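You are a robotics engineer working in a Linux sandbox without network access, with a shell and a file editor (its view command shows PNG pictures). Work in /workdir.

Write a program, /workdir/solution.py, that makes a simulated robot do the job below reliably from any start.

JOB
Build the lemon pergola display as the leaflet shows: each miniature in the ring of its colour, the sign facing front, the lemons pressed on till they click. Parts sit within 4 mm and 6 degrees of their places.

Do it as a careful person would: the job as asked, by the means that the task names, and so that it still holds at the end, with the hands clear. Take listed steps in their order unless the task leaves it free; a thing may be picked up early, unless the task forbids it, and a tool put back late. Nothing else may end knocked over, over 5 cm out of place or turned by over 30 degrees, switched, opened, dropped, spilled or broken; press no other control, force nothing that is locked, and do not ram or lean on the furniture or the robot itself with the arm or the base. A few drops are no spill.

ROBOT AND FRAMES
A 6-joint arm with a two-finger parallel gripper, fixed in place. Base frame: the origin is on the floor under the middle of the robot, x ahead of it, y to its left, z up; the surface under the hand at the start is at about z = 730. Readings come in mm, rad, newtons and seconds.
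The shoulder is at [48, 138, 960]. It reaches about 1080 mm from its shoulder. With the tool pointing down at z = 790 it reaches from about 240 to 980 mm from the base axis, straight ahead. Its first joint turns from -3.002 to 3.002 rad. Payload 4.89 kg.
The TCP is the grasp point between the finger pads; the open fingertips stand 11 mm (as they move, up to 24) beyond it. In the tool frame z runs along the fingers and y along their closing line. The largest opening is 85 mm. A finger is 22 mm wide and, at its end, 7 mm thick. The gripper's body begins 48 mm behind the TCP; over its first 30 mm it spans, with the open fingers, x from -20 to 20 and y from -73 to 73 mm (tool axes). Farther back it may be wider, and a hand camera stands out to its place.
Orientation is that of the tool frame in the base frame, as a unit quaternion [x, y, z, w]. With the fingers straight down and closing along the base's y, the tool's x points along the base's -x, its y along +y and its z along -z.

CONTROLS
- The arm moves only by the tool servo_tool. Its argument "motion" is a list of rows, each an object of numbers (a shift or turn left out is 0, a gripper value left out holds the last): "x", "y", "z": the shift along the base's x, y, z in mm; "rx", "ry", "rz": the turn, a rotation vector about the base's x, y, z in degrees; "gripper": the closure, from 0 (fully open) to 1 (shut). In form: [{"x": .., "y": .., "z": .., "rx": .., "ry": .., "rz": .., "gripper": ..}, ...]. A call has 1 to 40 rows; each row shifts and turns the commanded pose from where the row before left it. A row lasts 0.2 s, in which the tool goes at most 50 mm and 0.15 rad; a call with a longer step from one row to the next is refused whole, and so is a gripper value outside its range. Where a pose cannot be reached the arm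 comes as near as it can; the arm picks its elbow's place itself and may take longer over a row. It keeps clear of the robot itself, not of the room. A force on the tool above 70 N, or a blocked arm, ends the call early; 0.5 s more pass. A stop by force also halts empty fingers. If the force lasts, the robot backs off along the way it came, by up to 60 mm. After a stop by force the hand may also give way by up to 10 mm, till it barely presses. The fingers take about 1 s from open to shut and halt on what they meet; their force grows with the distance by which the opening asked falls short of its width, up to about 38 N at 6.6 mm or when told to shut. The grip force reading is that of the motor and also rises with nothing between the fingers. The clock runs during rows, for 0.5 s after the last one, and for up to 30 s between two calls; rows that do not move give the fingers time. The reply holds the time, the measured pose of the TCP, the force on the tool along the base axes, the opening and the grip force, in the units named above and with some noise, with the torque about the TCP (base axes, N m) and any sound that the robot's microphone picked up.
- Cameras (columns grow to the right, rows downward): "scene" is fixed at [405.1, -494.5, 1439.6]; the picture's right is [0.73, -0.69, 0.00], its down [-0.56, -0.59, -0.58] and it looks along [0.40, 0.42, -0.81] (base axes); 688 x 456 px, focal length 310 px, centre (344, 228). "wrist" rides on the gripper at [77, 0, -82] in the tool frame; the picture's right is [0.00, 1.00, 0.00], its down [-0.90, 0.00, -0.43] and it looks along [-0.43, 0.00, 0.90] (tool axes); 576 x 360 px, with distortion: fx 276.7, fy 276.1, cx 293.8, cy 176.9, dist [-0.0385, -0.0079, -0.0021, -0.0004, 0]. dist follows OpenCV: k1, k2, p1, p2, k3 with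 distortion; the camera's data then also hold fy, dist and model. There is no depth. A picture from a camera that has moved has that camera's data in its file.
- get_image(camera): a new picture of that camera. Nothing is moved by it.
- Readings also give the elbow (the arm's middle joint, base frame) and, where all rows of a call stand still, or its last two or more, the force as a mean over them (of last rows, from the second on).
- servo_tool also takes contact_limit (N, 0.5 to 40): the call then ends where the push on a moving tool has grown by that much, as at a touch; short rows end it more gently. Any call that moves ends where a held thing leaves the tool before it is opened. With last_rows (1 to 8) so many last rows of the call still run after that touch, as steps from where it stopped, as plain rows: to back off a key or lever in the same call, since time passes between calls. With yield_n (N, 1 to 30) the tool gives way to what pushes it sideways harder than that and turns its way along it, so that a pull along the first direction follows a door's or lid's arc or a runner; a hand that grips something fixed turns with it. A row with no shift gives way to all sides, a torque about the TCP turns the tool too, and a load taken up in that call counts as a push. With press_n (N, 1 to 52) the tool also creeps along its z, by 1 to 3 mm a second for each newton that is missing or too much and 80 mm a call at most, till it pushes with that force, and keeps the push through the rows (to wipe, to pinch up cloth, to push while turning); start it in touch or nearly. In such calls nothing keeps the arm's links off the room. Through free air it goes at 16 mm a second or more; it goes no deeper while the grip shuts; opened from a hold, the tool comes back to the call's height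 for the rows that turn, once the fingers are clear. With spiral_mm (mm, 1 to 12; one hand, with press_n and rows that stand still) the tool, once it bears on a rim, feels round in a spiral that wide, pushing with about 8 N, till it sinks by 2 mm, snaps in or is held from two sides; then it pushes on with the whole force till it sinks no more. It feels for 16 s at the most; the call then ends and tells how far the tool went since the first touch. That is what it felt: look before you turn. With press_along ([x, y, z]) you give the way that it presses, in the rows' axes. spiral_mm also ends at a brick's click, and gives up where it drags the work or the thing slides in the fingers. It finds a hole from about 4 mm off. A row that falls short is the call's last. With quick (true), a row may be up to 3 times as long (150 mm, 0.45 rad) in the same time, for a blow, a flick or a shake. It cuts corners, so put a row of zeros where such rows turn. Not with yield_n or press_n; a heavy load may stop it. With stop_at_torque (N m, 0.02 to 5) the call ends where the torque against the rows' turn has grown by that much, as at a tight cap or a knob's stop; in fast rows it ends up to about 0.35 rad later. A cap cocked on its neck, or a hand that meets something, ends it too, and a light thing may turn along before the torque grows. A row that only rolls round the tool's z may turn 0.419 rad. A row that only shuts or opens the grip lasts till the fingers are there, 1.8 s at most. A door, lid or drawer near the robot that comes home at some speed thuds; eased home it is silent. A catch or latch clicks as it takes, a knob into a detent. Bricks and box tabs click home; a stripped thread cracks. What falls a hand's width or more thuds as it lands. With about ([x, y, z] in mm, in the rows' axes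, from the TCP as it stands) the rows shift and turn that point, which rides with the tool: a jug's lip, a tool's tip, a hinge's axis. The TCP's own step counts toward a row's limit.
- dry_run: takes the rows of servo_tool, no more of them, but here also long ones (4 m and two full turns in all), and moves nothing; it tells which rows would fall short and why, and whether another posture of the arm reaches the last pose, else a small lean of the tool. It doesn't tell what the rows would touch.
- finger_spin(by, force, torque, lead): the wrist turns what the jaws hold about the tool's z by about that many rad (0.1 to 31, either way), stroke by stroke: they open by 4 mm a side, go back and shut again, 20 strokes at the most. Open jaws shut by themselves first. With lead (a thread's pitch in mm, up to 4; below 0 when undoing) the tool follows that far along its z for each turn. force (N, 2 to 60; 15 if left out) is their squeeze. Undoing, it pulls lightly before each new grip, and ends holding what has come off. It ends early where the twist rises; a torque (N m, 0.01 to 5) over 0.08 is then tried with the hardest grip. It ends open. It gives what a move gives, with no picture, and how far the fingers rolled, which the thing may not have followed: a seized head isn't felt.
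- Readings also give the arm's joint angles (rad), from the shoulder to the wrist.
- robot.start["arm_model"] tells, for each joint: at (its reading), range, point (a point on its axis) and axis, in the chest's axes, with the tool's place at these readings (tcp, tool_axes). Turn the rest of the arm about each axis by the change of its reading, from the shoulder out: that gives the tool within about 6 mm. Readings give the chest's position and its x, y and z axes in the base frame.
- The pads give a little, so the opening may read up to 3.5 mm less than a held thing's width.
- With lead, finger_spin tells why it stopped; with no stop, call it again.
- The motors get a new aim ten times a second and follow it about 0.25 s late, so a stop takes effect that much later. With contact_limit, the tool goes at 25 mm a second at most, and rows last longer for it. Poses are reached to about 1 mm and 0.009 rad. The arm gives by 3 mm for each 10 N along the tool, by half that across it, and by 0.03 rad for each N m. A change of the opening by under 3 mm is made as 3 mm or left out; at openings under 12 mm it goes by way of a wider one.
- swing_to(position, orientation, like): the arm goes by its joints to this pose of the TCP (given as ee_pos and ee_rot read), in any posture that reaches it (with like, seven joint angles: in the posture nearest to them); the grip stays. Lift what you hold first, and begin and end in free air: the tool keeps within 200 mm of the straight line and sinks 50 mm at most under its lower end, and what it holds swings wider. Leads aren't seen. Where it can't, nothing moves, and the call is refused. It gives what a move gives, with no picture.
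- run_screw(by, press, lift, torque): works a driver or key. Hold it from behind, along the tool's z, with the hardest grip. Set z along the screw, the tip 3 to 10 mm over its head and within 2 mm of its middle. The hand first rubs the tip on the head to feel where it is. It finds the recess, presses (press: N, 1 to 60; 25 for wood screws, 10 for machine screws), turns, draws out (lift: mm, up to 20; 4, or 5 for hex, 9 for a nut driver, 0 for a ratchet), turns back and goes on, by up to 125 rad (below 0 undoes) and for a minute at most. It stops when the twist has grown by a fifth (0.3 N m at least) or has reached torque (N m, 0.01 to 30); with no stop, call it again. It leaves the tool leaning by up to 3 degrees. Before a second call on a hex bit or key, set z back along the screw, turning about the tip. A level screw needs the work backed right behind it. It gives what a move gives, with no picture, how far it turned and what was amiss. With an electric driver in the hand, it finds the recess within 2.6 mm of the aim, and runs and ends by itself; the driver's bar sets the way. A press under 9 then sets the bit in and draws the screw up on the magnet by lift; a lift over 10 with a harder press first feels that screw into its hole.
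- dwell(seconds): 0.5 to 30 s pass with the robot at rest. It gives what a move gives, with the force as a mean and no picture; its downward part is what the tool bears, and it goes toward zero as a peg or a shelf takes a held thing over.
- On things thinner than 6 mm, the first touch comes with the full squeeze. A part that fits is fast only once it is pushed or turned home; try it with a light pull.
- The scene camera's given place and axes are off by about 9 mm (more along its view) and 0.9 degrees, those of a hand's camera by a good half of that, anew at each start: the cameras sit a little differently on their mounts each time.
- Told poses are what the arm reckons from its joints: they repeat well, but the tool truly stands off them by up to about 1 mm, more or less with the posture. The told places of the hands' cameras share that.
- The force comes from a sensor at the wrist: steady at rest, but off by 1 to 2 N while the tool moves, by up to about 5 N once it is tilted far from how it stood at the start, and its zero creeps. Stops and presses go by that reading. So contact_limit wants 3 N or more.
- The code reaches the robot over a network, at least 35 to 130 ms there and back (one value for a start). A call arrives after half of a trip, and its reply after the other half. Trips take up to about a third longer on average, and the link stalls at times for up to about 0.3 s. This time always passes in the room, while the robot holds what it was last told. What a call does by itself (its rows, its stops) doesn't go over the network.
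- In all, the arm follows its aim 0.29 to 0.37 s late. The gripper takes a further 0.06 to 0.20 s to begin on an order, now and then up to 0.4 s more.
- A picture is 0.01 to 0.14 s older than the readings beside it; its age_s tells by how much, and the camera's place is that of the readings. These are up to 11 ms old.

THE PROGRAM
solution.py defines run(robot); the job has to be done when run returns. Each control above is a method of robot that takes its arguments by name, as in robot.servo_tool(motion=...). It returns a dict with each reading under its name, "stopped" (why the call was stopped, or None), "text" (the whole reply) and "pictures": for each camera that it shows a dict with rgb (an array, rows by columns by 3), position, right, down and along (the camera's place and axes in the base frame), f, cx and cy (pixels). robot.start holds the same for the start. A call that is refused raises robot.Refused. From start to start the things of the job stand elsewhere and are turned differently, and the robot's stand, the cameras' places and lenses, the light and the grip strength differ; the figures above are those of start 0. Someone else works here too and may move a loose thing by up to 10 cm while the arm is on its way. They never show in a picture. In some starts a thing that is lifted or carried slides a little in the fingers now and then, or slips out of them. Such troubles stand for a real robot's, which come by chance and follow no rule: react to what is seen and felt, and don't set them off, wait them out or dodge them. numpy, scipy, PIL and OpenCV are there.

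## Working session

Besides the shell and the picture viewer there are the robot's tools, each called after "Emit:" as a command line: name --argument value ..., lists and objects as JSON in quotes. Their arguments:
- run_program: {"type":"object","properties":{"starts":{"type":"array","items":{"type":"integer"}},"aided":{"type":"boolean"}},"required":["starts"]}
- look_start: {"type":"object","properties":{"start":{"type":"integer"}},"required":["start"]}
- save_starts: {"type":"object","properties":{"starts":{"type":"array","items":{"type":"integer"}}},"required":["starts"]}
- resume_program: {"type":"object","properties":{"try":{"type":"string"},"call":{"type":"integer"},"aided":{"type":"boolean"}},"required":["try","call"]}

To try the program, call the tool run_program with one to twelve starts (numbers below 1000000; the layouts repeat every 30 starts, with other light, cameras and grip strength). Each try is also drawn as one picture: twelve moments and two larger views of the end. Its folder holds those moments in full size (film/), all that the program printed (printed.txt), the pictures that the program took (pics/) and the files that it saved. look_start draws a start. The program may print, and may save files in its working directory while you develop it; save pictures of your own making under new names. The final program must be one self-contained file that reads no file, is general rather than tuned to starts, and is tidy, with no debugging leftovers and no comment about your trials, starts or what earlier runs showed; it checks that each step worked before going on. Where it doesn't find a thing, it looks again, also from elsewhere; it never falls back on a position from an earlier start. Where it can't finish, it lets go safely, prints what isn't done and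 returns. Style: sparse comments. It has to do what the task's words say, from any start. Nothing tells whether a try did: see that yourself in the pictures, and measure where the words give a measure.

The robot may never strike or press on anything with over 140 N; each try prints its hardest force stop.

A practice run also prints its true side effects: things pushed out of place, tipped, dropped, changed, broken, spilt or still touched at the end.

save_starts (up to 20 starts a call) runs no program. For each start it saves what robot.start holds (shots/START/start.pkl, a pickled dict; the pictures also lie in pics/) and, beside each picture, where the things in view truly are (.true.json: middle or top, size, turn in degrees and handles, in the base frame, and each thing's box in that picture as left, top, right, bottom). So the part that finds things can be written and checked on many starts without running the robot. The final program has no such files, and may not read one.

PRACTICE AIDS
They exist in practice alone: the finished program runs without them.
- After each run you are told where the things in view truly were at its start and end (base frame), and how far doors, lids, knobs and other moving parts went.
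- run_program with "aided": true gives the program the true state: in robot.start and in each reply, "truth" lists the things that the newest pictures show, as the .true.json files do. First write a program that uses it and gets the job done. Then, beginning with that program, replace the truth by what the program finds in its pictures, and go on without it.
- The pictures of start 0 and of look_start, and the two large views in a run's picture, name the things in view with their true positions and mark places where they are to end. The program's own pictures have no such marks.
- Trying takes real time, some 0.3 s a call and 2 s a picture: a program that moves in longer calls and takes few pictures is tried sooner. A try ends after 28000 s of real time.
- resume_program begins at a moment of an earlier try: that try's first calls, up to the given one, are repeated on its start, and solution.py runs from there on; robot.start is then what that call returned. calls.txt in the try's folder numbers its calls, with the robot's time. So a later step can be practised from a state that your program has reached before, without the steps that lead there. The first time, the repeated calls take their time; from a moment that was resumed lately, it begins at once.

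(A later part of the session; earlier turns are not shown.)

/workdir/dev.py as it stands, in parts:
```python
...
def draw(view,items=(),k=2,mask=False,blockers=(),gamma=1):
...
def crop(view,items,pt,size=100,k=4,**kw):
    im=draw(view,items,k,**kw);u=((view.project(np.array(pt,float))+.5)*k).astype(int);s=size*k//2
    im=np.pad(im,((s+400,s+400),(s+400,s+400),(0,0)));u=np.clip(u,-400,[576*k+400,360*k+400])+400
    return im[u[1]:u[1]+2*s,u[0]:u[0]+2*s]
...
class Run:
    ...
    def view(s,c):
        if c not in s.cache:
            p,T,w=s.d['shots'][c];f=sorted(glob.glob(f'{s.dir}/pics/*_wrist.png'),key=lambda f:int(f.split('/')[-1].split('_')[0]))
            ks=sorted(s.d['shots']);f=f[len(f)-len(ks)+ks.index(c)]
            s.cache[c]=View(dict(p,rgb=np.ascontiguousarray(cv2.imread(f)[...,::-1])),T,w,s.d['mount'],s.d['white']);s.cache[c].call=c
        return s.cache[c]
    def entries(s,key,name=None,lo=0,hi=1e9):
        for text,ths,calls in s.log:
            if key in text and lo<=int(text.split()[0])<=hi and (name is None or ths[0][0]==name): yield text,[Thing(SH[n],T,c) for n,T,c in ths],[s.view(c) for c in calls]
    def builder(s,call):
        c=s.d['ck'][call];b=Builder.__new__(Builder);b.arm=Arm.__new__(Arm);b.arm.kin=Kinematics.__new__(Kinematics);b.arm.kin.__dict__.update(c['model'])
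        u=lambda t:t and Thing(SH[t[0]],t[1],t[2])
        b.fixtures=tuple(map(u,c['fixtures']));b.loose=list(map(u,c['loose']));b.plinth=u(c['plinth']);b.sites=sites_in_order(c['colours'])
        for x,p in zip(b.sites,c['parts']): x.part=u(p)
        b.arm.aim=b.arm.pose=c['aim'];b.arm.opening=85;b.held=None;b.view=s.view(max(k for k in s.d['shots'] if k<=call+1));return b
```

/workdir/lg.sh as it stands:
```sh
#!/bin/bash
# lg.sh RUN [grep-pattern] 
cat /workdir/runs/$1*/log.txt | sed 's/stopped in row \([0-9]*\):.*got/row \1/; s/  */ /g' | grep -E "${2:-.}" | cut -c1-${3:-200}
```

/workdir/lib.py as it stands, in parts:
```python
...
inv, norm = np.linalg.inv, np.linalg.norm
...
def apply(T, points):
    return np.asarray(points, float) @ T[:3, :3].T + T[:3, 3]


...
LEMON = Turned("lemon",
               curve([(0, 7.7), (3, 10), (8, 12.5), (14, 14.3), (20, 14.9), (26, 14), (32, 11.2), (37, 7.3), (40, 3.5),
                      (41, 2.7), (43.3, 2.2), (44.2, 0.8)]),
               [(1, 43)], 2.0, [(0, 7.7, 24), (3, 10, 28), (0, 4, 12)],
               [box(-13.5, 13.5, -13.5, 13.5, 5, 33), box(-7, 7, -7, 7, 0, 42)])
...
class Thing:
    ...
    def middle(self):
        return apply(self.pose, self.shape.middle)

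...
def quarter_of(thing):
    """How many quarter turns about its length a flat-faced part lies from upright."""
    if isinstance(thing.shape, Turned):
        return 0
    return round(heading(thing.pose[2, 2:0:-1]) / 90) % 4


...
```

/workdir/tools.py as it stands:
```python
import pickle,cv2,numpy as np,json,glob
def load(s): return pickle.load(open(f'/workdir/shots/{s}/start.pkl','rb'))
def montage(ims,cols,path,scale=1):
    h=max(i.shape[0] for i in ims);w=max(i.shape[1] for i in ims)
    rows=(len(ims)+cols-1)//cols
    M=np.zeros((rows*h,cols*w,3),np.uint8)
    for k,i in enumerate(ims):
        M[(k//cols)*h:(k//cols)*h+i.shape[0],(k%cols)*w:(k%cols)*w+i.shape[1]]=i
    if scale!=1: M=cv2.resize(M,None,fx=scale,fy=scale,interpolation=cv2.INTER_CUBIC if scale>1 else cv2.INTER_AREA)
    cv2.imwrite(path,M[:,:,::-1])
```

Emit:
run_program --starts '[7,0,6,9,1]'

```text
start 7: the program ran to its end; ended at 1204 s after 634 calls; force stops 0; side effects: none; picture: runs/022_start7/film.png
truly, at the start (base frame, mm): tiled pergola plinth middle [830.0, -143.0, 744.0], turned -89.0 degrees; chestnut post middle [898.0, 271.0, 831.0], turned -90.0 degrees; chestnut post middle [898.0, 203.0, 831.0], turned -90.0 degrees; chestnut post middle [898.0, 135.0, 831.0], turned -90.0 degrees; chestnut post middle [898.0, 67.0, 831.0], turned -90.0 degrees; notched beam middle [997.0, -494.0, 738.0], turned -88.0 degrees; notched beam middle [880.0, -483.0, 754.0], turned -92.0 degrees; pergola rafter middle [780.0, -348.0, 754.0], turned 69.0 degrees; pergola rafter middle [741.0, -413.0, 754.0], turned -92.0 degrees; pergola rafter middle [702.0, -459.0, 754.0], turned 72.0 degrees; pergola rafter middle [737.0, -513.0, 754.0], turned -92.0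 degrees; lemon display miniature middle [803.0, 112.0, 789.0], turned -77.0 degrees; melon display miniature middle [794.0, 274.0, 789.0], turned 4.0 degrees; pistachio display miniature middle [803.0, 55.0, 789.0], turned -66.0 degrees; aniseed display miniature middle [803.0, 169.0, 789.0], turned -88.0 degrees; berry display miniature middle [803.0, 226.0, 789.0], turned -99.0 degrees
truly, at the end (base frame, mm): tiled pergola plinth middle [830.0, -143.0, 744.0], turned -89.0 degrees; chestnut post middle [883.0, -32.0, 829.0], turned -104.0 degrees; chestnut post middle [887.0, -252.0, 829.0], turned -119.0 degrees; chestnut post middle [773.0, -33.0, 829.0], turned -104.0 degrees; chestnut post middle [777.0, -254.0, 829.0], turned -121.0 degrees; notched beam middle [775.0, -144.0, 901.0], turned -89.0 degrees; notched beam middle [885.0, -143.0, 901.0], turned 91.0 degrees; pergola rafter middle [831.0, -215.0, 905.0], turned 91.0 degrees; pergola rafter middle [829.0, -71.0, 905.0], turned -89.0 degrees; pergola rafter middle [830.0, -167.0, 905.0], turned 91.0 degrees; pergola rafter middle [829.0, -120.0, 905.0], turned -90.0 degrees; lemon display miniature middle [834.0, -57.0, 801.0], turned -91.0 degrees; melon display miniature middle [835.0, -99.0, 801.0], turned -41.0 degrees; pistachio display miniature middle [834.0, -142.0, 801.0], turned -110.0 degrees; aniseed display miniature middle [836.0, -186.0, 801.0], turned -132.0 degrees; berry display miniature middle [836.0, -228.0, 801.0], turned -158.0 degrees
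All parts are placed.
calls 634 cpu 161

start 0: the program ran to its end; ended at 1555 s after 905 calls; force stops 0; side effects: none; picture: runs/022_start0/film.png
truly, at the start (base frame, mm): tiled pergola plinth middle [635.0, -128.0, 744.0], turned -13.0 degrees; chestnut post middle [758.0, 317.0, 831.0], turned -95.0 degrees; chestnut post middle [752.0, 250.0, 831.0], turned -95.0 degrees; chestnut post middle [746.0, 182.0, 831.0], turned -95.0 degrees; chestnut post middle [740.0, 114.0, 831.0], turned -95.0 degrees; notched beam middle [788.0, -411.0, 754.0], turned -90.0 degrees; notched beam middle [740.0, -411.0, 754.0], turned -90.0 degrees; pergola rafter middle [598.0, -296.0, 754.0], turned -90.0 degrees; pergola rafter middle [598.0, -346.0, 754.0], turned -90.0 degrees; pergola rafter middle [627.0, -404.0, 754.0], turned -91.0 degrees; pergola rafter middle [838.0, -352.0, 738.0], turned 166.0 degrees; lemon display miniature middle [650.0, 167.0, 789.0], turned -82.0 degrees; melon display miniature middle [664.0, 337.0, 789.0], turned -115.0 degrees; pistachio display miniature middle [645.0, 110.0, 789.0], turned -71.0 degrees; aniseed display miniature middle [654.0, 224.0, 789.0], turned -93.0 degrees; berry display miniature middle [659.0, 281.0, 789.0], turned -104.0 degrees
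truly, at the end (base frame, mm): tiled pergola plinth middle [635.0, -128.0, 744.0], turned -13.0 degrees; chestnut post middle [516.0, -158.0, 829.0], turned -139.0 degrees; chestnut post middle [540.0, -51.0, 829.0], turned -121.0 degrees; chestnut post middle [754.0, -98.0, 829.0], turned -123.0 degrees; chestnut post middle [730.0, -206.0, 829.0], turned -122.0 degrees; notched beam middle [623.0, -182.0, 901.0], turned -13.0 degrees; notched beam middle [647.0, -74.0, 901.0], turned -12.0 degrees; pergola rafter middle [564.0, -113.0, 905.0], turned 167.0 degrees; pergola rafter middle [612.0, -123.0, 905.0], turned 167.0 degrees; pergola rafter middle [705.0, -143.0, 905.0], turned 167.0 degrees; pergola rafter middle [659.0, -133.0, 905.0], turned -13.0 degrees; lemon display miniature middle [553.0, -105.0, 803.0], turned -109.0 degrees; melon display miniature middle [594.0, -115.0, 801.0], turned -158.0 degrees; pistachio display miniature middle [635.0, -123.0, 801.0], turned -98.0 degrees; aniseed display miniature middle [677.0, -132.0, 801.0], turned -133.0 degrees; berry display miniature middle [719.0, -142.0, 801.0], turned -131.0 degrees
Not placed: 1 x lemon; the arm was stopped on its way (None).
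calls 905 cpu 154

start 6: the program ran to its end; ended at 1072 s after 546 calls; force stops 0; side effects: none; picture: runs/022_start6/film.png
truly, at the start (base frame, mm): tiled pergola plinth middle [640.0, -38.0, 744.0], turned 83.0 degrees; chestnut post middle [801.0, 368.0, 831.0], turned -90.0 degrees; chestnut post middle [801.0, 300.0, 831.0], turned -90.0 degrees; chestnut post middle [801.0, 232.0, 831.0], turned -90.0 degrees; chestnut post middle [801.0, 164.0, 831.0], turned -90.0 degrees; notched beam middle [866.0, -425.0, 747.0], turned -74.0 degrees; notched beam middle [791.0, -364.0, 754.0], turned -91.0 degrees; pergola rafter middle [590.0, -272.0, 751.0], turned 69.0 degrees; pergola rafter middle [642.0, -553.0, 738.0], turned 90.0 degrees; pergola rafter middle [663.0, -369.0, 754.0], turned 105.0 degrees; pergola rafter middle [590.0, -434.0, 746.0], turned -91.0 degrees; lemon display miniature middle [706.0, 208.0, 789.0], turned -77.0 degrees; melon display miniature middle [706.0, 379.0, 789.0], turned -110.0 degrees; pistachio display miniature middle [706.0, 151.0, 789.0], turned -66.0 degrees; aniseed display miniature middle [706.0, 265.0, 789.0], turned -88.0 degrees; berry display miniature middle [706.0, 322.0, 789.0], turned -99.0 degrees
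truly, at the end (base frame, mm): tiled pergola plinth middle [640.0, -38.0, 744.0], turned 83.0 degrees; chestnut post middle [681.0, -154.0, 829.0], turned -142.0 degrees; chestnut post middle [599.0, 77.0, 829.0], turned -112.0 degrees; chestnut post middle [572.0, -141.0, 829.0], turned -127.0 degrees; chestnut post middle [708.0, 64.0, 829.0], turned -87.0 degrees; notched beam middle [586.0, -32.0, 901.0], turned 83.0 degrees; notched beam middle [695.0, -45.0, 901.0], turned -97.0 degrees; pergola rafter middle [632.0, -110.0, 905.0], turned 83.0 degrees; pergola rafter middle [784.0, -393.0, 743.0], turned 74.0 degrees; pergola rafter middle [638.0, -63.0, 905.0], turned 83.0 degrees; pergola rafter middle [560.0, -530.0, 738.0], turned 94.0 degrees; lemon display miniature middle [625.0, -123.0, 801.0], turned -114.0 degrees; melon display miniature middle [629.0, -80.0, 801.0], turned -177.0 degrees; pistachio display miniature middle [636.0, -38.0, 801.0], turned -118.0 degrees; aniseed display miniature middle [640.0, 5.0, 801.0], turned -157.0 degrees; berry display miniature middle [645.0, 49.0, 801.0], turned -165.0 degrees
Not placed: 2 x rafter, 4 x lemon; the rafter can't be taken.
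calls 546 cpu 252

start 9: the program ran to its end; ended at 981 s after 567 calls; force stops 0; side effects: none; picture: runs/022_start9/film.png
truly, at the start (base frame, mm): tiled pergola plinth middle [683.0, -33.0, 744.0], turned -13.0 degrees; chestnut post middle [809.0, 371.0, 831.0], turned -89.0 degrees; chestnut post middle [810.0, 303.0, 831.0], turned -89.0 degrees; chestnut post middle [811.0, 235.0, 831.0], turned -89.0 degrees; chestnut post middle [812.0, 167.0, 831.0], turned -89.0 degrees; notched beam middle [898.0, -309.0, 738.0], turned 89.0 degrees; notched beam middle [795.0, -379.0, 754.0], turned -93.0 degrees; pergola rafter middle [658.0, -257.0, 754.0], turned -93.0 degrees; pergola rafter middle [623.0, -301.0, 754.0], turned -96.0 degrees; pergola rafter middle [653.0, -357.0, 754.0], turned -93.0 degrees; pergola rafter middle [651.0, -407.0, 754.0], turned -93.0 degrees; lemon display miniature middle [716.0, 210.0, 789.0], turned -76.0 degrees; melon display miniature middle [713.0, 381.0, 789.0], turned -109.0 degrees; pistachio display miniature middle [717.0, 153.0, 789.0], turned -65.0 degrees; aniseed display miniature middle [715.0, 267.0, 789.0], turned -87.0 degrees; berry display miniature middle [714.0, 324.0, 789.0], turned -98.0 degrees
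truly, at the end (base frame, mm): tiled pergola plinth middle [683.0, -33.0, 744.0], turned -13.0 degrees; chestnut post middle [776.0, -112.0, 829.0], turned -118.0 degrees; chestnut post middle [563.0, -61.0, 829.0], turned -132.0 degrees; chestnut post middle [803.0, -6.0, 829.0], turned -117.0 degrees; chestnut post middle [589.0, 46.0, 829.0], turned -87.0 degrees; notched beam middle [696.0, 20.0, 901.0], turned 166.0 degrees; notched beam middle [669.0, -87.0, 901.0], turned -14.0 degrees; pergola rafter middle [613.0, -17.0, 905.0], turned 166.0 degrees; pergola rafter middle [659.0, -28.0, 905.0], turned 166.0 degrees; pergola rafter middle [707.0, -39.0, 905.0], turned 166.0 degrees; pergola rafter middle [753.0, -50.0, 905.0], turned 166.0 degrees; lemon display miniature middle [601.0, -8.0, 801.0], turned -105.0 degrees; melon display miniature middle [641.0, -18.0, 801.0], turned -153.0 degrees; pistachio display miniature middle [683.0, -28.0, 801.0], turned -78.0 degrees; aniseed display miniature middle [725.0, -39.0, 801.0], turned -116.0 degrees; berry display miniature middle [767.0, -48.0, 801.0], turned -126.0 degrees
All parts are placed.
calls 567 cpu 92

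start 1: the program ran to its end; ended at 972 s after 556 calls; force stops 0; side effects: none; picture: runs/022_start1/film.png
truly, at the start (base frame, mm): tiled pergola plinth middle [631.0, -94.0, 744.0], turned 44.0 degrees; chestnut post middle [748.0, 321.0, 831.0], turned -90.0 degrees; chestnut post middle [748.0, 253.0, 831.0], turned -90.0 degrees; chestnut post middle [748.0, 185.0, 831.0], turned -90.0 degrees; chestnut post middle [748.0, 117.0, 831.0], turned -90.0 degrees; notched beam middle [873.0, -457.0, 738.0], turned 71.0 degrees; notched beam middle [756.0, -475.0, 754.0], turned 104.0 degrees; pergola rafter middle [589.0, -313.0, 754.0], turned -89.0 degrees; pergola rafter middle [590.0, -363.0, 754.0], turned -89.0 degrees; pergola rafter middle [591.0, -413.0, 754.0], turned -89.0 degrees; pergola rafter middle [592.0, -463.0, 754.0], turned -89.0 degrees; lemon display miniature middle [653.0, 162.0, 789.0], turned -77.0 degrees; melon display miniature middle [653.0, 333.0, 789.0], turned -110.0 degrees; pistachio display miniature middle [653.0, 105.0, 789.0], turned -66.0 degrees; aniseed display miniature middle [653.0, 219.0, 789.0], turned -88.0 degrees; berry display miniature middle [653.0, 276.0, 789.0], turned -99.0 degrees
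truly, at the end (base frame, mm): tiled pergola plinth middle [631.0, -94.0, 744.0], turned 44.0 degrees; chestnut post middle [590.0, -210.0, 829.0], turned -136.0 degrees; chestnut post middle [671.0, 22.0, 829.0], turned -105.0 degrees; chestnut post middle [513.0, -132.0, 829.0], turned -120.0 degrees; chestnut post middle [748.0, -56.0, 829.0], turned -106.0 degrees; notched beam middle [592.0, -55.0, 901.0], turned 45.0 degrees; notched beam middle [670.0, -134.0, 901.0], turned 44.0 degrees; pergola rafter middle [579.0, -144.0, 905.0], turned -136.0 degrees; pergola rafter middle [614.0, -111.0, 905.0], turned 44.0 degrees; pergola rafter middle [648.0, -77.0, 905.0], turned -136.0 degrees; pergola rafter middle [683.0, -43.0, 905.0], turned -136.0 degrees; lemon display miniature middle [566.0, -151.0, 801.0], turned -108.0 degrees; melon display miniature middle [597.0, -121.0, 801.0], turned -111.0 degrees; pistachio display miniature middle [626.0, -90.0, 801.0], turned -67.0 degrees; aniseed display miniature middle [657.0, -60.0, 801.0], turned -104.0 degrees; berry display miniature middle [688.0, -30.0, 801.0], turned -115.0 degrees
All parts are placed.
calls 556 cpu 130
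```

```bash
cd /workdir && cat > sm.sh <<'E'
#!/bin/bash
# summary of runs: sm.sh 022
for d in /workdir/runs/$1_start*; do n=$(basename $d); echo "=== $n"; ./lg.sh $n 'TROUBLE|STOP|CRASH|stage|hemmed|tight|set down|touch|thud|crash|pop|press ' ${2:-170} | head -${3:-22}
./lg.sh $n 'lowered|inspect' 200 | awk '{if($3=="inspect"){printf "\n%s:", substr($4,1,3)} else printf " %.1f",$5}' | tr '\n' ' '; echo; done
E
chmod +x sm.sh; ./sm.sh 022
```

```text
=== 022_start0
 547 981.8 stage lemon 2.33 tilts 2.45 3.00 open 44 [-16.4 0.0 15.6] to [652.3 293.3 775.6]
 560 1015.6 set down -1.29
 655 1133.5 SOUND heard: thud
 659 1138.7 TROUBLE the lemon at (110, 55) on the plinth has fallen
 698 1201.9 STOP None [-1.3 0.0 2.3] [6.4 12.5 -0.7] [out of reach, approached as far as the arm can: row 26 (row 26: the arm would meet the robot's body; short by 6.0 mm
 698 1201.9 TROUBLE the arm was stopped on its way (None)
 705 1217.1 set down -0.00
 746 1287.2 STOP None [-1.4 0.3 1.8] [6.6 11.9 0.8] [out of reach, approached as far as the arm can: row 26 (row 26: the arm would meet the robot's body; short by 6.0 mm 
 746 1287.2 TROUBLE the arm was stopped on its way (None)
 755 1304.6 set down 0.00
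 796 1368.7 STOP None [-1.2 0.8 1.8] [6.3 11.7 -0.7] [out of reach, approached as far as the arm can: row 26 (row 26: the arm would meet the robot's body; short by 6.0 mm
 796 1368.7 TROUBLE the arm was stopped on its way (None)
 802 1382.5 set down 2.38
 843 1443.2 STOP None [-1.2 0.9 2.2] [6.2 13.3 -0.7] [out of reach, approached as far as the arm can: row 25 (row 25: the arm would meet the robot's body; short by 2.0 mm
 843 1443.2 TROUBLE the arm was stopped on its way (None)
 852 1460.5 set down 0.10
 893 1530.3 STOP None [-1.5 1.0 2.1] [6.3 11.5 0.8] [out of reach, approached as far as the arm can: row 26 (row 26: the arm would meet the robot's body; short by 6.0 mm 
 893 1530.3 TROUBLE the arm was stopped on its way (None)
 902 1547.5 set down -0.20
 yel: 4.7 ora: -0.1 gre: 0.3 blu: 0.8 red: 0.6 sig: 1.0 pos: -0.1 pos: -0.0 pos: -0.2 pos: 1.0 bea: 18.4 18.2 -0.2 bea: 0.9 raf: 0.7 raf: -0.2 raf: 0.1 raf: -0.5 lem: 2.0 lem: 1.1 lem: 0.3 lem: lem: 18.7 16.4 16.4 16.3 16.4 16.2 3.6 lem: lem: lem: lem: lem:
=== 022_start1
 455 792.5 tight way 0.30
 yel: 5.2 ora: -0.6 gre: 0.7 blu: 0.9 red: -0.1 sig: -0.9 pos: -0.3 pos: -0.4 pos: -0.4 pos: -0.1 bea: 0.4 bea: 0.5 raf: -0.2 raf: -0.8 raf: -0.5 raf: -0.2 lem: 2.0 lem: 1.4 lem: 1.7 lem: 2.8
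=== 022_start6
 394 716.4 SOUND heard: thud
 394 716.4 STOP stopped in row 22: the held thing left the tool; the commanded pose is now the measured one [0.5 0.4 0.1] [91.4 -270.8 0.1] [heard: thud stopped in row 22
 394 716.4 TROUBLE the arm was stopped on its way (stopped in row 22: the held thing left the tool; the commanded pose is now the measured one)
 426 781.2 stage rafter 1.82 tilts 2.83 0.00 open 24 [-45.0 0.0 19.2] to [564.7 455.4 756.8]
 433 796.4 STOP stopped in row 5: the held thing left the tool; the commanded pose is now the measured one [0.6 0.5 0.0] [-10.6 -879.5 -32.6] [stopped in row 5: the held 
 433 796.4 TROUBLE the arm was stopped on its way (stopped in row 5: the held thing left the tool; the commanded pose is now the measured one)
 457 823.4 hemmed in rafter [1137.0 557.3 737.8] 30.00
 461 850.3 TROUBLE the rafter can't be taken
 489 920.2 TROUBLE the rafter can't be taken
 517 987.9 TROUBLE the rafter can't be taken
 541 1030.8 hemmed in lemon [1087.8 404.3 743.6] 30.00
 545 1054.0 TROUBLE the rafter can't be taken
 yel: 3.4 ora: 0.3 gre: 0.0 blu: -0.4 red: -0.2 sig: -0.5 pos: 0.0 pos: -0.2 pos: -0.2 pos: -0.1 bea: 0.4 bea: 0.1 raf: 0.3 raf: -0.2 raf: raf: raf: raf: raf: raf: raf:
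=== 022_start7
 29 36.1 hemmed in beam [996.8 -493.7 737.9] 30.00
 33 73.5 TROUBLE the beam can't be taken
 57 103.4 hemmed in beam [997.3 -493.9 737.2] 30.00
 61 125.1 stage beam 17.88 tilts 33.06 30.00 open 23 [122.4 -0.0 24.8] to [685.9 342.2 762.3]
 77 161.9 set down 0.06
 79 165.7 hemmed in lemon [745.9 0.6 744.0] 18.34
 107 216.2 hemmed in lemon [745.9 0.6 744.0] 18.42
 130 258.8 hemmed in lemon [745.9 0.6 744.0] 18.40
 156 297.9 hemmed in lemon [745.1 1.0 744.0] 18.37
 181 342.7 hemmed in lemon [745.1 1.0 744.0] 18.37
 206 391.0 hemmed in lemon [745.1 1.0 744.0] 18.37
 230 442.9 hemmed in lemon [745.1 1.0 744.0] 18.34
 256 488.6 hemmed in lemon [745.1 1.0 744.0] 18.42
 279 531.1 hemmed in lemon [745.1 1.0 744.0] 18.41
 305 581.2 hemmed in lemon [745.1 1.0 744.0] 18.42
 331 625.7 hemmed in lemon [745.1 1.0 744.0] 18.41
 357 679.8 hemmed in lemon [745.1 1.0 744.0] 18.34
 383 732.2 hemmed in lemon [745.1 1.0 744.0] 18.34
 406 773.2 hemmed in lemon [745.1 1.0 744.0] 18.42
 429 817.0 hemmed in lemon [745.1 1.0 744.0] 18.28
 455 861.1 hemmed in lemon [745.1 1.0 744.0] 18.28
 478 904.2 hemmed in lemon [745.1 1.0 744.0] 18.43
 bea: bea: yel: 4.7 ora: -0.2 gre: -0.1 blu: 1.2 red: 0.1 sig: 7.0 pos: -0.2 pos: 0.2 pos: 0.5 pos: -0.2 bea: 0.0 bea: 0.2 raf: 0.8 raf: 1.0 raf: 0.1 raf: -0.2 lem: 0.9 lem: 1.6 lem: 2.3 lem: lem: 2.0
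=== 022_start9
 yel: 5.5 ora: 1.2 gre: 0.7 blu: 0.3 red: 0.5 sig: -0.8 pos: 0.4 pos: 0.2 pos: 0.2 pos: -0.4 bea: -0.3 bea: 1.1 raf: -0.4 raf: -0.0 raf: 0.5 raf: -0.1 lem: -2.8 lem: 1.6 lem: 2.1 lem: 1.5
```

```bash
cd /workdir && ./lg.sh 022_start0 '^ ?(3[12][0-9]|33[0-9]|34[0-9]|56[0-9]|57[0-9]|58[0-9]|64[0-9]|65[0-9]|68[0-9]|69[0-9]) ' 160 | grep -v -E 'creep|track' ; ./lg.sh 022_start0 'yellow' 160; ./lg.sh 022_start0 '^ ?698 ' 600;  ./lg.sh 022_start6 '^ ?(38[0-9]|39[0-9]|41[0-9]|42[0-9]|43[0-9]|45[0-9]|46[0-9]) ' 160 | grep -v -E 'creep|track'; ./lg.sh 022_start7 '^ ?(5[4-9][0-9]) ' 160 | grep -v -E 'creep|track|hand' | tail -22
```

```text
 310 571.1 in hand 0 [0.0 -0.2 0.0] [0.0 -0.0 -0.1] merit 0.51
 310 571.1 in hand 0.05 [0.0 -0.2 -0.2] [-0.0 -3.5 0.0] merit 0.62
 310 571.1 in hand 0.17 [0.9 -0.2 -0.9] [-0.0 -4.3 0.0] merit 0.74
 317 582.9 lowered high -0.22 [0.3 -0.1] [-0.6 -0.3 0.5] [0.0 -0.1 0.0]
 322 590.2 measure beam [0.6 -0.2 -0.3] 1.21 merit 0.74
 322 590.2 --- checkpoint 11 cpu 74.54
 326 598.8 inspect beam [740.0 -410.1 753.9] [0.1 0.3 0.1] tilt 0.12 merit 0.75
 326 598.8 plan 0.60 tilts 0.12 0.00 open 30 [0.0 -0.0 19.1]
 329 605.3 hover [0.0 -0.0 0.0] merit 0.66
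 331 610.6 shut 16.00 [-0.7 0.0 0.3] [0.8 -0.5 0.3]
 336 618.8 in hand 0 [-0.1 0.4 -0.0] [-0.0 -0.0 0.0] merit 0.67
 336 618.8 in hand 0.05 [-0.0 0.4 -1.1] [0.0 0.2 0.0] merit 0.77
 336 618.8 in hand 0.17 [-0.1 0.4 -1.0] [0.0 0.2 0.0] merit 0.78
 343 630.4 lowered high 0.90 [-0.5 -0.1] [0.1 0.0 1.0] [0.0 0.1 -0.0]
 348 636.9 measure beam [0.4 -0.6 -0.0] 1.11 merit 0.77
 348 636.9 --- checkpoint 12 cpu 78.36
 560 1015.6 set down -1.29
 562 1019.1 --- checkpoint 19 cpu 102.91
 566 1025.3 measure beam [-0.3 -0.3 -0.3] 0.39 merit 0.77
 570 1033.0 inspect lemon [646.9 298.4 755.0] [-7.8 3.6 -1.9] tilt 74.99 merit 0.50
 570 1033.0 plan 4.50 tilts 44.99 30.00 open 44 [8.5 0.0 34.7]
 573 1038.9 hover [0.1 0.0 -0.2] merit 0.32
 575 1044.2 shut 29.90 [0.1 0.8 2.8] [0.7 -0.0 -0.6]
 580 1053.4 in hand 0 [-0.0 0.1 0.0] [-0.0 -0.0 0.0] merit 0.27
 580 1053.4 in hand 0.05 [-0.0 0.1 1.7] [-0.0 -0.3 0.0] merit 0.29
 580 1053.4 in hand 0.17 [-0.2 0.1 2.6] [-0.0 -0.3 0.0] merit 0.31
 587 1062.1 lowered high 18.70 [0.3 -0.4] [-0.1 0.1 1.4] [-0.1 -0.1 -0.1]
 644 1119.1 in hand 0 [0.0 0.1 0.0] [-0.0 0.0 -0.0] merit 0.39
 644 1119.1 in hand 0.05 [0.0 0.1 0.7] [-0.0 0.5 0.0] merit 0.41
 644 1119.1 in hand 0.17 [0.1 0.1 1.1] [-0.0 0.8 0.0] merit 0.41
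 651 1128.7 lowered high 3.56 [0.4 -0.6] [0.0 0.0 0.8] [-0.1 -0.1 -0.0]
 652 1130.2 pushed high 3.56 [0.2 -0.5] [0.6 0.3 1.6] [-0.1 -0.0 0.0]
 653 1132.0 pushed hard high 3.05 [0.5 -0.7] [0.4 0.1 2.2] [-0.1 -0.0 0.0]
 655 1133.5 SOUND heard: thud
 659 1138.7 measure lemon [1.9 -7.9 3.5] 0.71 merit 0.01
 659 1138.7 TROUBLE the lemon at (110, 55) on the plinth has fallen
 683 1165.3 surveyed 1 1 [0.1 0.1 0.3]
 683 1165.3 --- checkpoint 19 cpu 111.25
 687 1174.5 measure beam [0.2 0.3 -0.1] 0.74 merit 0.77
 691 1181.2 inspect lemon [788.1 26.2 744.6] [8.3 0.9 -2.2] tilt 100.52 merit 0.64
 691 1181.2 plan 8.54 tilts 25.52 75.00 open 44 [-16.4 0.0 24.4]
 694 1188.3 hover [0.1 -0.0 -0.0] merit 0.60
 696 1193.6 shut 29.60 [-0.2 -0.3 0.2] [-0.3 -0.0 -0.4]
 698 1201.9 STOP None [-1.3 0.0 2.3] [6.4 12.5 -0.7] [out of reach, approached as far as the arm can: row 26 (row 26: the arm would meet the robot's body; short
 698 1201.9 TROUBLE the arm was stopped on its way (None)
 29 33.4 settled [1.4 1.0 -5.5] [634.8 -127.6 758.6] -12.53 20 [yellow orange green blue red]
 33 68.7 inspect yellow miniature [649.3 167.5 789.5] [0.3 0.1 -0.4] tilt 0.32 merit 0.54
 55 102.7 measure yellow miniature [0.3 0.4 1.5] 0.30 merit 0.67
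 698 1201.9 STOP None [-1.3 0.0 2.3] [6.4 12.5 -0.7] [out of reach, approached as far as the arm can: row 26 (row 26: the arm would meet the robot's body; short by 6.0 mm and 0.14 rad)]
 698 1201.9 TROUBLE the arm was stopped on its way (None)
 383 688.8 measure rafter [0.0 -0.8 -0.1] 2.40 merit 0.83
 383 688.8 --- checkpoint 14 cpu 89.61
 387 698.2 inspect rafter [642.1 -552.9 737.8] [-0.2 -0.1 0.3] tilt 1.30 merit 0.74
 387 698.2 plan 3.80 tilts 8.30 0.00 open 24 [12.0 -0.0 22.7]
 390 703.7 hover [0.1 0.3 0.2] merit 0.77
 392 708.6 shut 10.10 [0.7 1.2 0.5] [-0.2 0.3 -0.2]
 394 716.4 SOUND heard: thud
 394 716.4 STOP stopped in row 22: the held thing left the tool; the commanded pose is now the measured one [0.5 0.4 0.1] [91.4 -270.8 0.1] [heard: thud stopped
 394 716.4 TROUBLE the arm was stopped on its way (stopped in row 22: the held thing left the tool; the commanded pose is now the measured one)
 418 739.2 surveyed 6 6 [-0.1 -0.2 0.1]
 418 739.2 --- checkpoint 14 cpu 112.81
 422 769.9 inspect rafter [784.1 -392.6 742.7] [-0.5 0.2 0.7] tilt 90.46 merit 0.73
 426 781.2 inspect rafter [589.9 -432.1 747.2] [-0.2 1.2 1.6] tilt 2.83 merit 0.61
 426 781.2 stage rafter 1.82 tilts 2.83 0.00 open 24 [-45.0 0.0 19.2] to [564.7 455.4 756.8]
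 429 787.0 hover [0.1 -1.3 -1.7] merit 0.78
 431 792.2 shut 10.10 [0.6 0.6 1.1] [-0.0 -0.1 0.5]
 433 796.4 STOP stopped in row 5: the held thing left the tool; the commanded pose is now the measured one [0.6 0.5 0.0] [-10.6 -879.5 -32.6] [stopped in row 5:
 433 796.4 TROUBLE the arm was stopped on its way (stopped in row 5: the held thing left the tool; the commanded pose is now the measured one)
 457 823.4 surveyed 6 6 [-0.1 0.1 0.1]
 457 823.4 --- checkpoint 14 cpu 139.04
 457 823.4 hemmed in rafter [1137.0 557.3 737.8] 30.00
 461 850.3 inspect rafter [559.7 -530.1 737.7] [-0.2 -0.3 0.1] tilt 178.63 merit 0.73
 461 850.3 TROUBLE the rafter can't be taken
 543 1016.9 measure beam [0.3 0.1 -0.2] 0.53 merit 0.77
 547 1023.5 inspect lemon [639.2 141.4 744.3] [-0.0 0.3 0.1] tilt 106.84 merit 0.49
 547 1023.5 plan 8.31 tilts 46.84 60.00 open 44 [-14.7 0.0 28.5]
 550 1033.8 hover [0.1 -0.1 0.0] merit 0.69
 552 1038.8 shut 29.20 [1.1 0.3 -0.8] [-0.5 -0.2 0.4]
 563 1058.3 lowered high 2.28 [-0.5 -0.1] [2.6 0.6 0.0] [-0.2 0.2 -0.3]
 564 1059.9 pushed high 2.15 [-0.6 0.1] [2.7 0.6 1.1] [-0.2 0.2 -0.3]
 565 1061.9 SOUND heard: snap
 565 1061.9 pushed hard high 0.45 [0.4 0.5] [4.0 0.3 0.5] [-0.2 0.1 -0.4]
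 570 1068.0 measure lemon [-0.2 0.3 0.6] 0.76 merit 0.51
 570 1068.0 --- checkpoint 19 cpu 148.19
 570 1068.0 hemmed in lemon [745.1 1.0 744.0] 18.28
 574 1075.9 measure beam [0.4 -0.1 1.0] 0.73 merit 0.86
 578 1086.9 inspect lemon [745.6 0.8 743.8] [0.5 -0.2 -0.3] tilt 103.06 merit 0.57
 578 1086.9 stage lemon 18.74 tilts 32.48 13.10 open 54 [-17.7 0.0 22.1] to [795.3 242.1 774.4]
 581 1097.2 hover [0.0 0.0 0.1] merit 0.48
 583 1102.9 shut 44.90 [2.0 1.3 -0.8] [-0.5 0.3 -0.6]
 593 1119.6 set down -1.83
 595 1123.2 --- checkpoint 19 cpu 153.58
 599 1131.5 measure beam [0.4 -0.2 0.2] 0.59 merit 0.80
```

```bash
cd /workdir && cat > t22.py <<'E'
from dev import *
r=Run('022_start6');cks=sorted(r.d['ck']);print(cks[-6:])
for c in cks[-5:]:
    b=r.builder(c);print(c,[(t.shape.name,t.middle.round().tolist(),quarter_of(t)) for t in b.loose])
ims=[]
for text,ths,vs in list(r.entries('inspect','rafter',420,470)):
    print(text);ims+=[draw(v,[(t.shape,t.pose) for t in ths],1,gamma=.8) for v in vs]
cv2.imwrite('tmp/a.png',np.vstack([np.hstack(ims[i:i+2]) for i in range(0,len(ims),2)])[...,::-1])
E
python3 t22.py;  ./lg.sh 022_start6 'inspect rafter' 160
```

```text
[383, 418, 457, 485, 513, 541]
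418 [('rafter', [785.0, -393.0, 742.0], 3), ('lemon', [590.0, 323.0, 753.0], 0), ('lemon', [631.0, 215.0, 753.0], 0), ('rafter', [590.0, -433.0, 745.0], 0), ('lemon', [535.0, 210.0, 743.0], 0), ('lemon', [611.0, 164.0, 759.0], 0)]
457 [('rafter', [560.0, -530.0, 738.0], 2), ('lemon', [590.0, 323.0, 756.0], 0), ('lemon', [631.0, 216.0, 753.0], 0), ('rafter', [1137.0, 557.0, 738.0], 0), ('lemon', [536.0, 209.0, 744.0], 0), ('lemon', [611.0, 163.0, 759.0], 0)]
485 [('rafter', [560.0, -529.0, 738.0], 2), ('lemon', [590.0, 323.0, 754.0], 0), ('rafter', [784.0, -392.0, 743.0], 3), ('lemon', [631.0, 216.0, 753.0], 0), ('lemon', [535.0, 209.0, 743.0], 0), ('lemon', [611.0, 163.0, 759.0], 0)]
513 [('rafter', [560.0, -530.0, 737.0], 2), ('rafter', [785.0, -393.0, 742.0], 3), ('lemon', [590.0, 323.0, 755.0], 0), ('lemon', [631.0, 216.0, 753.0], 0), ('lemon', [535.0, 210.0, 743.0], 0), ('lemon', [610.0, 164.0, 759.0], 0)]
541 [('rafter', [560.0, -530.0, 738.0], 2), ('lemon', [590.0, 323.0, 755.0], 0), ('lemon', [631.0, 216.0, 753.0], 0), ('lemon', [535.0, 209.0, 743.0], 0), ('rafter', [784.0, -393.0, 742.0], 3), ('lemon', [1088.0, 404.0, 744.0], 0)]
 422  769.9 inspect rafter [784.1 -392.6 742.7] [-0.5 0.2 0.7] tilt 90.46 merit 0.73
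 426  781.2 inspect rafter [589.9 -432.1 747.2] [-0.2 1.2 1.6] tilt 2.83 merit 0.61
 461  850.3 inspect rafter [559.7 -530.1 737.7] [-0.2 -0.3 0.1] tilt 178.63 merit 0.73
 338 616.8 inspect rafter [590.2 -271.1 750.2] [0.0 0.6 0.1] tilt 7.12 merit 0.67
 361 656.0 inspect rafter [662.5 -369.0 753.6] [0.0 0.1 -0.5] tilt 0.48 merit 0.74
 387 698.2 inspect rafter [642.1 -552.9 737.8] [-0.2 -0.1 0.3] tilt 1.30 merit 0.74
 422 769.9 inspect rafter [784.1 -392.6 742.7] [-0.5 0.2 0.7] tilt 90.46 merit 0.73
 426 781.2 inspect rafter [589.9 -432.1 747.2] [-0.2 1.2 1.6] tilt 2.83 merit 0.61
 461 850.3 inspect rafter [559.7 -530.1 737.7] [-0.2 -0.3 0.1] tilt 178.63 merit 0.73
 489 920.2 inspect rafter [559.5 -530.1 737.7] [-0.4 -0.7 -0.3] tilt 178.45 merit 0.71
 517 987.9 inspect rafter [559.6 -530.3 737.5] [-0.5 -0.2 0.1] tilt 178.55 merit 0.71
 545 1054.0 inspect rafter [559.5 -530.3 737.7] [-0.4 -0.4 0.1] tilt 178.54 merit 0.70
```

View /workdir/tmp/a.png

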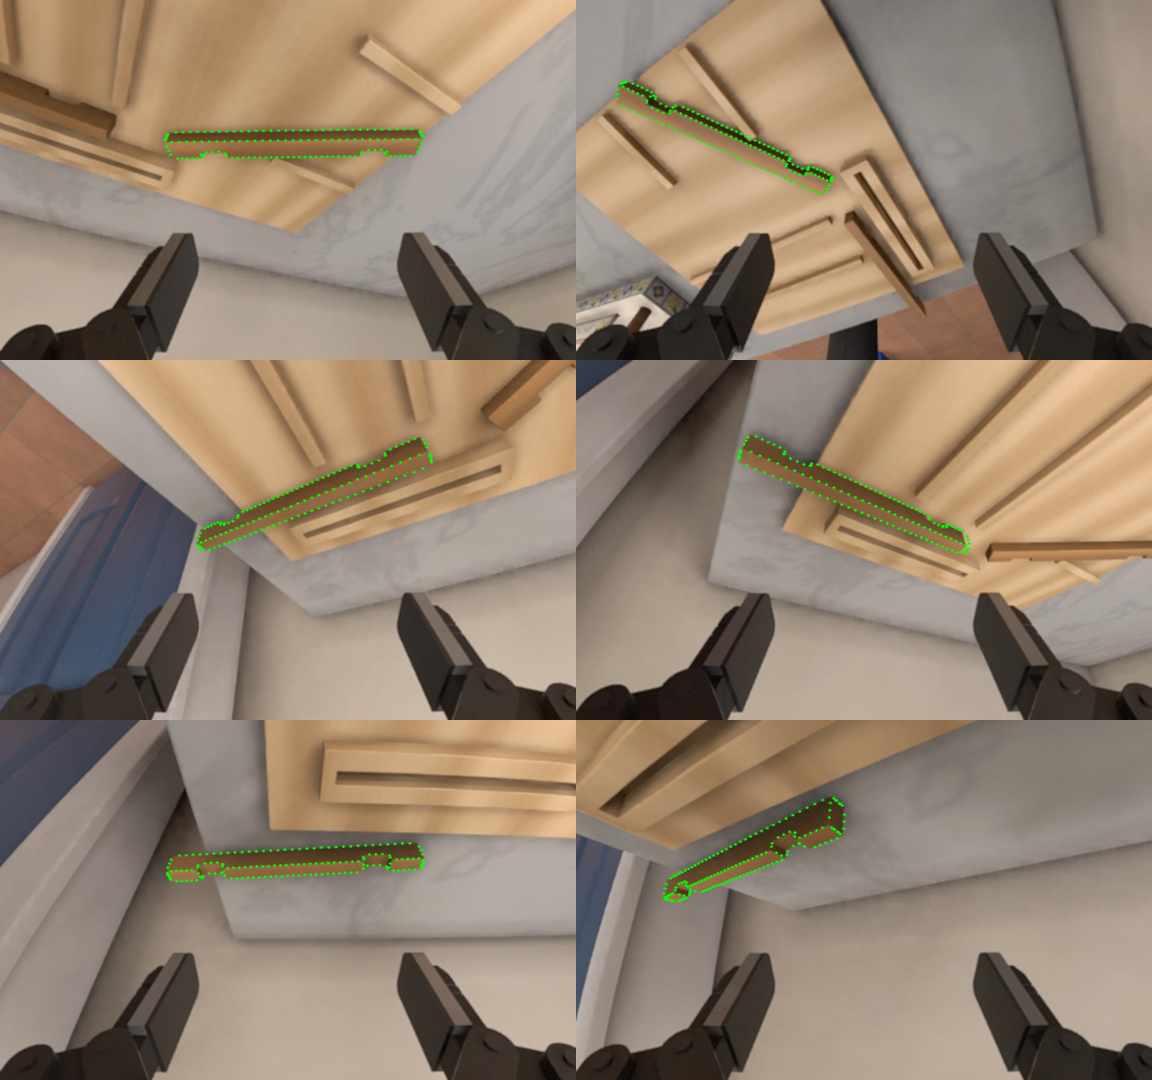

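```bash
cd /workdir && cat > t15.py <<'E'
from dev import *
r=Run('022_start0');ims=[]
for key,c in (('inspect',570),('hover',573)):
  for text,ths,vs in r.entries(key,'lemon',c,c):
    ims+=[crop(v,[(t.shape,t.pose) for t in ths],ths[0].middle,120,4,gamma=.7) for v in vs]
E=list(r.entries('in hand 0 ','lemon',580,650))
for text,ths,vs in (E[0],E[-1]):
    ims.append(crop(vs[1],[(LEMON,ths[1].pose)],ths[1].middle,160,3,gamma=.7))
held=inv(vs[1].tool)@ths[1].pose
v=r.view(654);ims.append(crop(v,[(LEMON,v.tool@held)],apply(v.tool@held,(0,0,10)),160,3,gamma=.7))
cv2.imwrite('tmp/a.png',np.vstack([np.hstack(ims[i:i+3]) for i in range(0,6,3)])[...,::-1])
E
python3 t15.py; ./lg.sh 022_start0 '^ ?(29[0-9]|30[0-9]|28[0-9]) ' 160 | grep -v -E 'creep|track'
```

```text
 284 539.6 in hand 0 [-0.1 0.4 -0.0] [0.0 -0.0 0.1] merit 0.67
 284 539.6 in hand 0.05 [0.0 0.4 -0.6] [0.0 0.0 0.1] merit 0.72
 284 539.6 in hand 0.17 [0.3 0.4 -0.9] [0.0 0.1 0.1] merit 0.73
 291 549.0 lowered high 18.45 [-0.0 0.3] [-0.2 -0.1 0.5] [-0.0 -0.1 0.0]
 292 550.4 pushed high 18.55 [0.4 -0.4] [-0.7 0.0 0.5] [-0.0 -0.2 -0.0]
 297 555.4 in hand 0 [-0.0 0.0 -0.0] [0.0 -0.0 -0.0] merit 0.47
 297 555.4 in hand 0.05 [0.0 0.0 -0.3] [0.0 -4.5 -0.0] merit 0.68
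 297 555.4 in hand 0.17 [0.5 0.0 -0.6] [0.0 -4.6 -0.0] merit 0.72
 304 564.7 lowered high 18.23 [0.5 -0.1] [-0.5 -0.5 1.6] [0.0 -0.3 -0.0]
 305 566.2 pushed high 17.93 [0.6 0.2] [-0.6 0.0 1.3] [0.0 -0.1 -0.0]
```

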